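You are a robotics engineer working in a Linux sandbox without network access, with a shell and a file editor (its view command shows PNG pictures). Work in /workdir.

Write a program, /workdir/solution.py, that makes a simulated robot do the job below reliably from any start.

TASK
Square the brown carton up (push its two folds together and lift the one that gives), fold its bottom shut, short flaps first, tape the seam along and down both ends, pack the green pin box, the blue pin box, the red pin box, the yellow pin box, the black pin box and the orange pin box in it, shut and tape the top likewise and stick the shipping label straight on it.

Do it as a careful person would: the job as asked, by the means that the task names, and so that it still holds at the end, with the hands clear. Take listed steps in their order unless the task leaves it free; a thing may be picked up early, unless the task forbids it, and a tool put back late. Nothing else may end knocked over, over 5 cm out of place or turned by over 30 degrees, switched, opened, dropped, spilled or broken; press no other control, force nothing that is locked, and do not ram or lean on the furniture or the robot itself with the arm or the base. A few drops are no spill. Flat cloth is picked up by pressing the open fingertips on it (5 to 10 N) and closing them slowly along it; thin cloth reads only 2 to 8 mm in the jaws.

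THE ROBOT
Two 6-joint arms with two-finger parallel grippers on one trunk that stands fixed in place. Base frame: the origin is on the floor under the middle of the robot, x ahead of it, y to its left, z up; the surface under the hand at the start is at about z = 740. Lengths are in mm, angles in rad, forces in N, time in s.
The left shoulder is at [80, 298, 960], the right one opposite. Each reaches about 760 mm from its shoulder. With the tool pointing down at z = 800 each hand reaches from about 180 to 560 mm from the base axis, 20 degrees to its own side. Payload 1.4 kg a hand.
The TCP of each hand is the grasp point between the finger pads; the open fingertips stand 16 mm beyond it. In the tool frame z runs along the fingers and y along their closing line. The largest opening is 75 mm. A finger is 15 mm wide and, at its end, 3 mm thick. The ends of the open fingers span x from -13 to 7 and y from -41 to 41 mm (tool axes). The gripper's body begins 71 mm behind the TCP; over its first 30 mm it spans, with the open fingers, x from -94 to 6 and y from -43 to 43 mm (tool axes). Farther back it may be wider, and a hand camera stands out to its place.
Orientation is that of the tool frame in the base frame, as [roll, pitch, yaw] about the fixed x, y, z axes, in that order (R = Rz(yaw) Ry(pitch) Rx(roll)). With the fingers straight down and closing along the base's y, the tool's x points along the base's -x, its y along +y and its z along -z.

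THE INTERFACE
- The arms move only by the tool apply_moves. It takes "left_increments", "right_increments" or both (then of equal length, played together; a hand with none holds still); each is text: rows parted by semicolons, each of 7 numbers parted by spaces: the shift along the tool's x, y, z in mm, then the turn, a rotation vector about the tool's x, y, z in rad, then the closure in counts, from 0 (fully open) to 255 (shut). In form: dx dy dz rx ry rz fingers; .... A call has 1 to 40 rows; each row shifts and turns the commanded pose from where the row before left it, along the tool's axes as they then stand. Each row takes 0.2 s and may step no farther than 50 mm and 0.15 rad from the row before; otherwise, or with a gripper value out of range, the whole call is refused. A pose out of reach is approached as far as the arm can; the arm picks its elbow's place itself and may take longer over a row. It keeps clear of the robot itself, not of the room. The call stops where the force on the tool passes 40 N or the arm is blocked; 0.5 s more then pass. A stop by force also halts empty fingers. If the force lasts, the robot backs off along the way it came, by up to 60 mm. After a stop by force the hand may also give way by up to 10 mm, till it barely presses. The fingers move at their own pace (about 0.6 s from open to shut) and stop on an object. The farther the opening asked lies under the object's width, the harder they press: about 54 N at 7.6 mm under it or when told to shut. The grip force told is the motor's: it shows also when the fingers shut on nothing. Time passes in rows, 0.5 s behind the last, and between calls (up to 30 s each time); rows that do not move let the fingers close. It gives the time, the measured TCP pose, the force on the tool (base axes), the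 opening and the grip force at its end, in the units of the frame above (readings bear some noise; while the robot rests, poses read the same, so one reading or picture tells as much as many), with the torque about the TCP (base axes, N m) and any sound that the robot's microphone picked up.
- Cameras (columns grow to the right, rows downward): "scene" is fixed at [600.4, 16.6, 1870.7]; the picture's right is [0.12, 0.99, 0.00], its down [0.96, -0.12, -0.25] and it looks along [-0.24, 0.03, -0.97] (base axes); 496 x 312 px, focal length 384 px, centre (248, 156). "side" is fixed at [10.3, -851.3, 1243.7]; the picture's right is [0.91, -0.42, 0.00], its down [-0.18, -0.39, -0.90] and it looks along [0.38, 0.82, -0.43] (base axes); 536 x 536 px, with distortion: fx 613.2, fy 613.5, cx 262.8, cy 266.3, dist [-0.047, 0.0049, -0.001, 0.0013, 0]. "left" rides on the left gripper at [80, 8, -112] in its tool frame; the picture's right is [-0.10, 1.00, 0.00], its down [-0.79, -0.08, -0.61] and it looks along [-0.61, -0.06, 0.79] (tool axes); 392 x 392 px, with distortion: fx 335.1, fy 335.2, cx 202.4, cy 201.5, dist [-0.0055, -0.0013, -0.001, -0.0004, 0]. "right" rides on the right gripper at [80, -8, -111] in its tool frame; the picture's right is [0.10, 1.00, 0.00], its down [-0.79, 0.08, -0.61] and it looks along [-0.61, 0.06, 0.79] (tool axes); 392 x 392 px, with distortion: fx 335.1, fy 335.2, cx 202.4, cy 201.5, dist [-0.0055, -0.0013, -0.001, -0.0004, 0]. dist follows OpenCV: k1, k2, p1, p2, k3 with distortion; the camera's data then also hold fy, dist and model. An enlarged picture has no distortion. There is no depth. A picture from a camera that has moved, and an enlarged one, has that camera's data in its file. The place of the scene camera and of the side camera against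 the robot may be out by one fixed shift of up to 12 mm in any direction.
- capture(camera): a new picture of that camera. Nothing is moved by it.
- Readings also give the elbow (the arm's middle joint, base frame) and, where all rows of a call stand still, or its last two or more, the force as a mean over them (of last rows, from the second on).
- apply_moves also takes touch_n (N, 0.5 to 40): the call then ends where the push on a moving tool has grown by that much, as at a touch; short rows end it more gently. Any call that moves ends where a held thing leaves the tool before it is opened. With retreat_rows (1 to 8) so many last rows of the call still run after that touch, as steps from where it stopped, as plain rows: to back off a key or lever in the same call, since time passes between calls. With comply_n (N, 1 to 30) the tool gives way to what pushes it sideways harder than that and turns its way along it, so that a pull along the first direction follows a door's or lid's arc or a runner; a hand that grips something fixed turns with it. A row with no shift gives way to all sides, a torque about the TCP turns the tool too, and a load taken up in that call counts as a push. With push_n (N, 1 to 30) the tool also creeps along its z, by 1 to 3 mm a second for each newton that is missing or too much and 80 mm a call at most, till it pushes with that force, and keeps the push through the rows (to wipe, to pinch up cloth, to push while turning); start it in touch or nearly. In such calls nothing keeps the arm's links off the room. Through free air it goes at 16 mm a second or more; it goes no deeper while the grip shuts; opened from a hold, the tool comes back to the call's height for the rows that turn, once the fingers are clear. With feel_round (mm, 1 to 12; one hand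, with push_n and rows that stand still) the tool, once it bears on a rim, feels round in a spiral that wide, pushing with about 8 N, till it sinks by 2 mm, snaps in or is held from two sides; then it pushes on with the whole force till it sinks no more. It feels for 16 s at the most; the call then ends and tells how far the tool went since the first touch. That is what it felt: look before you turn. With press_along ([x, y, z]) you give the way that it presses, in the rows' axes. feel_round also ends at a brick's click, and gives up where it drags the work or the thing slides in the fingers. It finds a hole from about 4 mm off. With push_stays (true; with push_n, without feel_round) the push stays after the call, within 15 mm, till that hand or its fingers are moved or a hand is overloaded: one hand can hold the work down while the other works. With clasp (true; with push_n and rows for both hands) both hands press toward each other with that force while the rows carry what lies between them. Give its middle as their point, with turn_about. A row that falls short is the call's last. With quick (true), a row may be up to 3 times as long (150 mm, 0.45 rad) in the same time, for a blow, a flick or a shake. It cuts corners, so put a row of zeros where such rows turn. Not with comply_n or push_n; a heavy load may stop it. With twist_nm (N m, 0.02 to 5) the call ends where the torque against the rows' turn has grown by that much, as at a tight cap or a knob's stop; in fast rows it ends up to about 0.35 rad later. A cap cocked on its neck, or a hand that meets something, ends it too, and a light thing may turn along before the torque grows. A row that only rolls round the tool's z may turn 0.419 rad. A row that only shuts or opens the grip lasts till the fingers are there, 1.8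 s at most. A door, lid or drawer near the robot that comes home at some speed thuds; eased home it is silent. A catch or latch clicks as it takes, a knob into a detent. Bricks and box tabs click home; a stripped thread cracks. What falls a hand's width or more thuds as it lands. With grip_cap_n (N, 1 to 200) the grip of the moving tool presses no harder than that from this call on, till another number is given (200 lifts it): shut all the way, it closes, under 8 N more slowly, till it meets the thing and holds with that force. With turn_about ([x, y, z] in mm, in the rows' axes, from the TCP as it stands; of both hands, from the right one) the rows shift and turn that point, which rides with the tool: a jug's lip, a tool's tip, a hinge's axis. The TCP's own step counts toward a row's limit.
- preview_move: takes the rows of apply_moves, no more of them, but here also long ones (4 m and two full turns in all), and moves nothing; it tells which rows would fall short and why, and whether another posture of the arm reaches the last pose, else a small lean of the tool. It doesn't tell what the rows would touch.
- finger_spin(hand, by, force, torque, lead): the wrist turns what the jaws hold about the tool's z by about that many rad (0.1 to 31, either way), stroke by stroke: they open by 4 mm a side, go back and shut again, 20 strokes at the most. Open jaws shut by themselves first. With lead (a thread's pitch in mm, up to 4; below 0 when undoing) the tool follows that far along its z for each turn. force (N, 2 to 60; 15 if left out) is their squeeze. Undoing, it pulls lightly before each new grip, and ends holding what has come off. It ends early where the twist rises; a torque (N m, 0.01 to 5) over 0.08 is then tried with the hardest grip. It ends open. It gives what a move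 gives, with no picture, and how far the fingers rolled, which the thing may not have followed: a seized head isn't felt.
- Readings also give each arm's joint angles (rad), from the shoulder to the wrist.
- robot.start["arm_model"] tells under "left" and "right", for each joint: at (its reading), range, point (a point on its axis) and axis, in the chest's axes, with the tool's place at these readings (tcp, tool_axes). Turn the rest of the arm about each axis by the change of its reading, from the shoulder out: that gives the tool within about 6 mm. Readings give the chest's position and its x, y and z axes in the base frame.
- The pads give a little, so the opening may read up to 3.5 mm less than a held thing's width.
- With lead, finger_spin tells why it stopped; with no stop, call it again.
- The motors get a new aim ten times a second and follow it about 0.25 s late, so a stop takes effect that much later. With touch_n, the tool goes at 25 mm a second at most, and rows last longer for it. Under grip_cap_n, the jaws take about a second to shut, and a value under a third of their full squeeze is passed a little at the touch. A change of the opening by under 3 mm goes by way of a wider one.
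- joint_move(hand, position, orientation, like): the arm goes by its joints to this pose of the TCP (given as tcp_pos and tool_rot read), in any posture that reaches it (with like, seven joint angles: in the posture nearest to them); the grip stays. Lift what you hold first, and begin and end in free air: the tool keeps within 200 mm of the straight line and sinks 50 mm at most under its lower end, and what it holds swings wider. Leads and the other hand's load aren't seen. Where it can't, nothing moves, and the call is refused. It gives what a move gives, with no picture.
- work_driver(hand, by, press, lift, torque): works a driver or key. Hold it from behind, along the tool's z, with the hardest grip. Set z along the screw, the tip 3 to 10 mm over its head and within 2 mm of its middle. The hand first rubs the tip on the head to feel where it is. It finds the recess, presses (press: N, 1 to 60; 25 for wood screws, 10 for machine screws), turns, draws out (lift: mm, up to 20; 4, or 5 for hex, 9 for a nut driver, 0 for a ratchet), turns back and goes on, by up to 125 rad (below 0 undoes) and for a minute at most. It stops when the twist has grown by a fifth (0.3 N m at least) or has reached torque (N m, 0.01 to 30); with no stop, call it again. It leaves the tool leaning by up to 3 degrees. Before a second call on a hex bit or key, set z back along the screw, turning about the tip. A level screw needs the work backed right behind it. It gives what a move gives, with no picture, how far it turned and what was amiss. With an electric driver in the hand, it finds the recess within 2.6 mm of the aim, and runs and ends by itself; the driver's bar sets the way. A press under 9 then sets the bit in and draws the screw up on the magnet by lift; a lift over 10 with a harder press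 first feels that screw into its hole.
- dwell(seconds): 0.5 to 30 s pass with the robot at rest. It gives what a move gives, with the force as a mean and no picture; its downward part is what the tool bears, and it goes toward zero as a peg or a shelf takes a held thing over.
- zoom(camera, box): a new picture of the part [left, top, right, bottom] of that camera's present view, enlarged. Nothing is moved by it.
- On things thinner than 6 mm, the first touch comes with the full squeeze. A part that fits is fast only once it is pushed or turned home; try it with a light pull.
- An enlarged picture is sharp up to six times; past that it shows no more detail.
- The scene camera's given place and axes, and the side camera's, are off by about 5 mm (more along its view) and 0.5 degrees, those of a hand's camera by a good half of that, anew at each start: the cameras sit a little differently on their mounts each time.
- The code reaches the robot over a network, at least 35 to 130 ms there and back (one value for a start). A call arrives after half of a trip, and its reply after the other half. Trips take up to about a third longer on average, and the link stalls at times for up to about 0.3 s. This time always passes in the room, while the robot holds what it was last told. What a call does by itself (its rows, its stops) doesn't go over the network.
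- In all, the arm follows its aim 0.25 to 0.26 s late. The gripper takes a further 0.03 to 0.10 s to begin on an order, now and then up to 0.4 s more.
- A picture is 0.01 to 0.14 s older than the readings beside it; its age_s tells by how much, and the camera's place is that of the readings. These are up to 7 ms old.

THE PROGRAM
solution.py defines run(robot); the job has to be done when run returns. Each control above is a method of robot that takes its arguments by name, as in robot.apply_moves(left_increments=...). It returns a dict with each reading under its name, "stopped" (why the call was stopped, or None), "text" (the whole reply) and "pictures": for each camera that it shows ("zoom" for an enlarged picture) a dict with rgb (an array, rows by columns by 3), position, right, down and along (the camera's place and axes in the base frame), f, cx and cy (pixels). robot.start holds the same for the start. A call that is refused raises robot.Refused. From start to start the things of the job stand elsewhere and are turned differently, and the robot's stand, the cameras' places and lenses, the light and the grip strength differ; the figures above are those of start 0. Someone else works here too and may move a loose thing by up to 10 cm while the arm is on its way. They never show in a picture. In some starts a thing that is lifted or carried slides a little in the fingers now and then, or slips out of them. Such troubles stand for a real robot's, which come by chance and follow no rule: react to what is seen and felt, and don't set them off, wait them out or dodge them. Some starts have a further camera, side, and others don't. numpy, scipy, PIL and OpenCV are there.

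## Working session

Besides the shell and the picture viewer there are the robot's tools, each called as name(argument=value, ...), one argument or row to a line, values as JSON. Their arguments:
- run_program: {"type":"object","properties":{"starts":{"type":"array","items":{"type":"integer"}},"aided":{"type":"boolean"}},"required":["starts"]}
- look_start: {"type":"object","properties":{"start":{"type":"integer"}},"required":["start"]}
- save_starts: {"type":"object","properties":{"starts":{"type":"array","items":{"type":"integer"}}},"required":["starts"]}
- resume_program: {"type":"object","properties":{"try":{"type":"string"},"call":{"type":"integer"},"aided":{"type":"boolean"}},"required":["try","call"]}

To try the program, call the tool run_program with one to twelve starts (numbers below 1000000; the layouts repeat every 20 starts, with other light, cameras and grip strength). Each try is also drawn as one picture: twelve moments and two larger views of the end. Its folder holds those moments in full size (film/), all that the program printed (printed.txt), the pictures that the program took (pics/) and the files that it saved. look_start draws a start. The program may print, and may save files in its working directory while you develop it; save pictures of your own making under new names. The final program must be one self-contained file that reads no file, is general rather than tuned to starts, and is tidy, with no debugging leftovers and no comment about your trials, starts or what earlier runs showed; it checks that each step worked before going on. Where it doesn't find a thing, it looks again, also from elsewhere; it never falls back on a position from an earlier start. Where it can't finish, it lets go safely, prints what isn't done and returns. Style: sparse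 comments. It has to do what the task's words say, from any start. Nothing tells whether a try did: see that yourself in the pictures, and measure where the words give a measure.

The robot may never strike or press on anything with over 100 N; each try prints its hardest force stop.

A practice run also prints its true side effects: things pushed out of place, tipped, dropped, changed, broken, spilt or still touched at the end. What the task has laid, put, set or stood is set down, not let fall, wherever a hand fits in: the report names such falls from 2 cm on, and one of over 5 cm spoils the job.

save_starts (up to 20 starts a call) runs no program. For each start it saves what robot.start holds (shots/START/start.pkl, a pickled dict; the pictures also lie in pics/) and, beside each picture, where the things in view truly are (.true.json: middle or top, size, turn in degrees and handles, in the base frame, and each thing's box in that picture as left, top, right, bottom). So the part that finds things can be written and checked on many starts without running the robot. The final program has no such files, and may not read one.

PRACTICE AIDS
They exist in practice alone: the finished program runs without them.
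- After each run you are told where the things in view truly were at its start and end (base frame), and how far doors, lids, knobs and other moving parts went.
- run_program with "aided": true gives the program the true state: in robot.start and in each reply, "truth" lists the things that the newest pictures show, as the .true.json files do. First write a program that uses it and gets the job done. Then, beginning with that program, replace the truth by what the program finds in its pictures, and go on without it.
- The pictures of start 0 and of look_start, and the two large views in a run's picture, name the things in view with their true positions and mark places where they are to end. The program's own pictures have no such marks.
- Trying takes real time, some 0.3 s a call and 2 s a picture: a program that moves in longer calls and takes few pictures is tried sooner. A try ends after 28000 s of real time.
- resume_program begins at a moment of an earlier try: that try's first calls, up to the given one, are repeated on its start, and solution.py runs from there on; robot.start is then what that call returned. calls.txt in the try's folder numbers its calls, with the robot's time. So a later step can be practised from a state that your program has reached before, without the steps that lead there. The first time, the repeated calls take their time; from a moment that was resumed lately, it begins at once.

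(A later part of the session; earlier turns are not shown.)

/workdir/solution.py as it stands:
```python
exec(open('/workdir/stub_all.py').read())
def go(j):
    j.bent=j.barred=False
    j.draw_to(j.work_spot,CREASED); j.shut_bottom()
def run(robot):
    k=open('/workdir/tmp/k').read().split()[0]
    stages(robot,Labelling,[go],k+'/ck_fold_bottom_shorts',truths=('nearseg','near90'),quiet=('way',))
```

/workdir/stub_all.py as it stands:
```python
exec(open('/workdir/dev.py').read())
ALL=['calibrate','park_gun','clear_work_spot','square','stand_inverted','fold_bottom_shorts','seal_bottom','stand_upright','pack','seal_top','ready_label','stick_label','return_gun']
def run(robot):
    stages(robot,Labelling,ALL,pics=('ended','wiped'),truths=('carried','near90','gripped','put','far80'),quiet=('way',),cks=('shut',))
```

```bash
cd /workdir && sed -n 1395,1695p tmp/built.py
```

```text
        self.move_gun(self.gun_spot)


# Heights over the table: the long flaps' hinge when the carton stands on its open flaps, and when upright.
HINGE_INVERTED, HINGE_UPRIGHT = 177.0, 99.0


def top_edges(z):
    return oblong(-82, 82, -112, 112, z)


def rim_edges(z):
    return [(*edge, name) for edge, name in zip(top_edges(z), ("right", "left", "near", "far"))]


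def tube_edges(angle):
    """The opened carton on its long wall, the short walls at this angle."""
    v, z = -160 * math.cos(rad(angle)), 160 * math.sin(rad(angle)) + 8
    return (oblong(-128, 128, v - 111, v + 111, z) + [(u, u, v - 110, v + 110, z) for u in (-48, 48)]
            + [(-128, 128, 112, 112, 5)] * (angle < 70))


def ajar_edges(hinge):
    """The long flaps lean in by any angle."""
    *ends, near, far = top_edges(hinge)
    cuts = [(u, u, -110, 110, hinge + 80 * math.cos(a), name) for a in rad(np.arange(-1.5, 69, 3))
            for name, u in (("far", 82 - 80 * math.sin(a)), ("near", 80 * math.sin(a) - 82))]
    return ends + [(*near, "near fold"), (*far, "far fold")] + cuts


def creased_edges(angles):
    """Bottom up, each short flap folded in by one of these angles."""
    return (rim_edges(256)[2:] + top_edges(176)[:2]
            + [(-78, 78, *[s * (111 - 80 * math.sin(a))] * 2, 176 + 80 * math.cos(a), name)
               for s, name in ((1, "left"), (-1, "right")) for a in rad(angles)])


SQUARED = tube_edges(80)
INVERTED_OPEN, INVERTED_SHUT = rim_edges(256), top_edges(HINGE_INVERTED + 3)
CREASED, HALF_CREASED = creased_edges((60, 75, 87, 98, 108)), creased_edges((5, 14, 23, 32, 42))
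ON_ITS_SIDE = oblong(-118, 61, -112, 112, 165) + [(-38, -38, -110, 110, 165)]
UPRIGHT_OPEN, UPRIGHT_SHUT = rim_edges(179), top_edges(HINGE_UPRIGHT + 3)
# Until its short flaps are folded in, the standing tube may be out of square by this much.
SKEWS = rad(np.arange(-9, 28, 3))


class Carton(Gun):
    """self.carton lies on the table under the carton's middle, y along its length."""

    def set_carton(self, C, edges):
        *plan, height = bounds(edges)
        self.carton, self.blocks["carton"] = C, [block(C, *plan, 0, height)]

    def locate(self, *shapes, busy=None, least=0.22):
        """Finds the carton from its edges, first turned as it should be; returns the shape that fits best."""
        self.set_carton(self.carton, shapes[0])
        self.park(*(arm for arm in (self.L, self.R) if arm is not busy))
        middle, fits = at(self.carton, 150 * Z), []
        looks = [(110, 9, None, 0.07), (125, 36, None, 0), (125, 36, self.R, 0), (125, 36, self.L, 0)]
        for reach, turn, eye, more in [(30, 9, None, 0), (60, 18, None, 0)] if busy else looks:
            view = self.view_from(eye, middle, 330) if eye else self.scene_view(middle, 235 + 2.5 * turn)
            if eye:
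                self.park(eye)
            for shape in shapes:
                loose = shape is INVERTED_OPEN or shape is HALF_CREASED
                score, C, skew = fit_carton(view, shape, self.carton, reach, turn, SKEWS if loose else [0])
                fits.append((score - 0.06 * loose, C, skew, shape))
            score, C, skew, shape = max(fits, key=lambda fit: fit[0])
            if score > least + more:
                self.set_carton(C, shape)
                self.skew = skew
                return shape
        raise Failed("the carton was not found as it should stand")

    def look_for_flat(self, reach):
        self.park(self.L, self.R)
        _, self.carton = find_flat([self.scene_view(at(self.carton, [0, -80, 0]), 270 + reach / 2)], self.carton, reach)
        self.blocks["carton"] = flat_blocks(self.carton)

    def slide_flat(self):
        """Draws the flat carton, with two fingertips pressed on it, to where both folds are free."""
        for slack in (6, 12, 20):
            self.look_for_flat(110)
            here, there = self.carton, self.squaring_spot(slack)
            if there is here:
                return

            def pressing(option, F, z=9.0):
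                return F @ tip([option[1], -80, z], option[2] * X - Z, -X)

            option, _ = best_of(itertools.product((self.R, self.L), (0, 35), (0.2, 0.5, 0.8)), lambda o, floor: self.ease(
                o[0], [pressing(o, F, z) for F in (here, there) for z in (35, 70)], ("arm",), floor))
            arm = option[0]
            arm.fingers = 0
            self.travel({arm: pressing(option, here, 70)})
            self.move({arm: pressing(option, here, 25)})
            self.settle(arm)
            arm.push(-6 * Z)
            self.move({arm: pressing(option, here)}, step=6, rest=1)
            arm.push(3 * unit(there[:3, 3] - here[:3, 3] + 1e-3 * X) - 6 * Z)
            self.move({arm: pressing(option, there)}, step=6, turn=0.03, rest=2)
            arm.push()
            self.move({arm: [pressing(option, there, z) for z in (9, 70)]}, step=20)
            self.carton = there
        self.look_for_flat(60)

    def square(self):
        angles = (80, 62, 54, 46, 38, 30, 22)
        tubes = [tube_edges(a) for a in angles]
        self.angle = 0

        def step(attempt):
            if self.angle:
                self.angle = angles[tubes.index(self.locate(*tubes, least=0.18))]
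                self.to_left_fold()
            else:
                self.slide_flat()
                self.open_flat(*((38, 27), (44, 29), (33, 29), (38, 31))[attempt % 4])
            self.break_in()
            self.locate(SQUARED, least=0.22)

        self.persist(step, 7)

    def to_left_fold(self):
        L = self.L
        L.fingers = 255
        self.travel({L: self.at_left_fold(135, 70)})
        self.move({L: self.at_left_fold(126, 18)})
        self.settle(L)
        self.move({L: [self.at_left_fold(v, self.low) for v in (124, 114)]}, step=5)

    def at_left_fold(self, v, z, tilt=38):
        return self.carton @ tip([20, v, z], vec(0.1, -math.tan(rad(tilt)), -1), -X)

    def open_flat(self, tilt, force):
        """Pushes the folds together and lifts the right one; the left hand stays at its fold."""
        L, R, F = self.L, self.R, self.carton
        v = F[:3, 1]

        def left(y, z):
            return self.at_left_fold(y, z, tilt)

        def right(y, z):
            return F @ tip([15, y, z], vec(0.3, -0.05, -1), -X)

        def arc(angle):
            a = rad(angle)
            return right(-110 - 162 * math.cos(a) - 3 * math.sin(a), max(160 * math.sin(a) - 8, 0))

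        def squeeze(f, angle=0.0):
            a = rad(0.42 * angle)
            L.push(-v * f * math.cos(a))
            R.push(f * (v * math.cos(a) - Z * math.sin(a)), vec(0, 0, 10))

        L.fingers = R.fingers = 255
        self.travel({L: left(126, 70), R: right(-286, 70)})
        self.move({L: left(126, 18), R: right(-286, 18)})
        self.settle(L, R)
        self.move({L: left(126, -3), R: right(-286, -3)}, step=5, rest=2)
        self.low, lift = L.where(F)[2] - 3, R.where(F)[2] + 3
        self.move({L: [left(y, self.low + up) for y, up in ((126, 9), (116, 5.5), (104, 4.5))],
                   R: [right(y, lift + up) for y, up in ((-286, 2), (-276, 0), (-264, 0))]}, step=5, rest=1)
        ends = L.where(F)[1], R.where(F)[1]
        need(abs(ends[0] - ends[1] - 381) < 8, "the fingers are not at the carton's folds")
        F = self.carton = shifted(F, (np.mean(ends) + 81) * v)
        for f in (6, 12, 17):
            squeeze(f)
            self.move({L: left(112, self.low), R: right(-272, lift)}, step=3, rest=1)
            span = np.linalg.norm(L.where(F) - R.where(F))
            need(span > 368, "a finger slipped over the carton's fold")
        squeeze(force)
        self.move({L: L.aim, R: [right(-271, lift + 16), right(-270, lift + 30), right(-263, lift + 55)]}, step=3.5)
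        if not self.gave_way(span):
            L.push()
            R.push()
            self.move({L: left(114, self.low), R: right(-274, lift + 8)}, step=8)
            self.move({L: left(128, 8), R: right(-288, lift + 8)})
            raise Failed("the flat carton did not open")
        self.angle = 28
        for angle, f in ((27, 15), (33, 10), (45, 5), (60, 4), (75, 4), (95, 4)):
            squeeze(f, angle)
            self.move({L: L.aim, R: arc(angle)}, step=9)
        shift = L.where(F)[1] - 110
        L.push()
        R.push()
        self.move({L: left(113 + shift, self.low), R: [arc(a) for a in range(90, 19, -10)]}, step=15)
        self.move({R: shifted(R.aim, 25 * (Z - v))})
        self.set_carton(shifted(F, (shift - 2) * v), tube_edges(30))

    def gave_way(self, span):
        return span - np.linalg.norm(self.L.where(self.carton) - self.R.where(self.carton)) > 4.5

    def break_in(self):
        """Takes the raised fold between the right fingers and bends the creases well past square."""
        L, R, F = self.L, self.R, self.carton
        v, corner, inner = F[:3, 1], vec(0, -22, 2), vec(0, 22, 14)

        def arc(angle, tilt, up=0.0, out=0.0):
            a = rad(angle)
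            place = [15, -111 - 160 * math.cos(a) - 3 * math.sin(a) - out, 160 * math.sin(a) + 6 + up]
            return F @ pose(axes(vec(0.2, math.tan(rad(tilt)), -1), -X), place) @ pose(None, -corner)

        R.fingers = counts(44)
        self.travel({R: arc(self.angle, 30, 45, 25)})
        self.settle(R, tolerance=3, tries=1)
        self.move({R: arc(self.angle, 30, -12, 16)}, step=15)
        for angle, up in zip(np.linspace(self.angle, 80, 5), (-12, -7, -3, 0, 0)):
            a, f = rad(0.42 * angle), np.interp(angle, [30, 80], [6, 2])
            L.push(-v * f * math.cos(a))
            R.push(f * (v * math.cos(a) - Z * math.sin(a)), corner)
            self.move({L: self.at_left_fold(112, self.low), R: arc(angle, 30, up)}, step=8)
        L.push()
        R.push(v - 8 * Z, inner)
        self.move({L: self.at_left_fold(114, self.low), R: arc(86, 22)}, step=4, rest=2)
        self.move({L: [self.at_left_fold(130, 20), self.at_left_fold(175, 90), self.at_left_fold(300, 190, 20)]}, step=25)
        for angle, down in ((100, 8), (115, 6), (130, 3), (140, 1)):
            R.push(v * (angle < 120) - down * Z, inner)
            self.move({R: [arc(angle - less, 22) for less in (10, 5, 0)]}, step=11, rest=2 * (angle == 140))
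        bottomed = R.where(F, corner)[2] - at(inv(F) @ R.aim, corner)[2] > 4
        R.push()
        self.move({R: [arc(a, 26, 4) for a in range(140, 69, -10)]}, step=15, rest=1)
        self.move({R: shifted(R.aim, 50 * Z - 40 * v)})
        self.carton = shifted(F, 12 * v)
        need(bottomed, "the carton's fold slipped from the fingers")

    def carry(self, path, rigid):
        """Clasps the end walls between the fingertips, at the first frame of a path, and follows the path.

        Unless rigid, the hands may roll on their tips on the way."""
        arms, shares = (self.L, self.R), np.linspace(0, 1, len(path))

        def hand(arm, option, M, out=0.0, up=0.0):
            lean, pitch, roll = rad(option)
            R = ry(-pitch) @ axes(arm.side * Y * math.cos(lean) - Z * math.sin(lean), -X) @ rz(roll)
            return shifted(M @ tip([0, -arm.side * (113 + out), 0], R[:, 2], R[:, 0]), up * Z)

        def choose(arm, ends, frames, near):
            def worth(option, floor):
                poses = [hand(arm, option, M, *away) for M in ends for away in ((22,), (36, 30))]
                cost = abs(np.subtract(option, near)) @ [0.005, 0.003 * (not rigid), 0.005]
                return self.ease(arm, poses + [hand(arm, option, M) for M in frames], ("arm", "carton"), floor + cost) - cost

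            leans, rolls = ((35, 27, 45, 55, 20), (0,)) if rigid else ((68, 60, 50), (0, -25, 25))
            option, _ = best_of(itertools.product(leans, range(-20, 91, 5), rolls), worth)
            return np.array(option)

        self.L.fingers = self.R.fingers = 255
        if rigid:
            first = last = {arm: choose(arm, [path[0], path[-1]], path, (35, 70, 0)) for arm in arms}
        else:
            first = {arm: choose(arm, path[:1], path[:1], (60, 35, 0)) for arm in arms}
            last = {arm: choose(arm, path[-1:], path[-1:], first[arm]) for arm in arms}

        def hands(k, *away):
            return {arm: hand(arm, first[arm] + shares[k] * (last[arm] - first[arm]), path[k], *away) for arm in arms}

        def press(k, f):
            for arm in arms:
                arm.push(path[k][:3, 1] * arm.side * f + 0.6 * Z * (rigid and f > 0))

        self.travel(hands(0, 36, 30))
        self.move(hands(0, 22))
        self.settle(*arms)
        press(0, 6)
        self.move(hands(0), step=5, rest=2)
        if not self.clasping(path[0]):
            press(0, 0)
            self.move(hands(0, 22), step=7)
            raise Failed("the hands did not meet the carton's ends")
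        for k in range(1, len(path)):
            press(k, 6)
            self.move(hands(k), step=14, turn=0.09, rest=2 * (k == len(path) - 1))
        press(-1, 0)
        self.move(hands(-1, 22), step=7)
        self.move(hands(-1, 36, 30))
        for arm in arms:
            arm.push()

    def clasping(self, M):
        left, right = self.L.where(M)[1], self.R.where(M)[1]
        return abs(left - right - 227) < 13 and abs(left + right) < 24

    def slide_to(self, goal, height, ahead=-15):
        self.carry([blend(self.carton, goal, s) @ pose(None, [ahead, 0, height]) for s in np.linspace(0, 1, 5)], False)
        self.carton = goal

    def turn_over(self, held_at, clear, rests_at, from_leaflet):
        """A quarter turn about the length; the end that faced the robot comes on top. Heights are of the clasp."""
        start, (x, y) = self.carton @ pose(None, held_at), self.turning_spot[:2, 3]
        spot = level(min(x, self.leaflet[0, 3] - from_leaflet), y, TABLE)
        end = shifted(spot, rests_at * Z) @ pose(ry(math.pi / 2))
        turn = np.linspace([min(start[0, 3], 340), 0], [min(spot[0, 3], 340), math.pi / 2], 4)
        path = [start, shifted(start, 30 * Z)] + [pose(ry(angle), [ahead, y, TABLE + clear]) for ahead, angle in turn]
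        self.carry(path + [shifted(end, 18 * Z), end], True)
        self.carton = spot

    def draw_to(self, goal, shape, slack=1):
        """Slides the open carton over the table by one of its long flaps."""
        def step(_):
            self.locate(shape)
            for k in range(3):
```

```bash
cd /workdir && cp -r src bak/src_1440 && python3 build.py && cp solution.py bak/built_1440.py && python3 -c "import solution; print('ok')"
```

```text
2619 lines
ok
```

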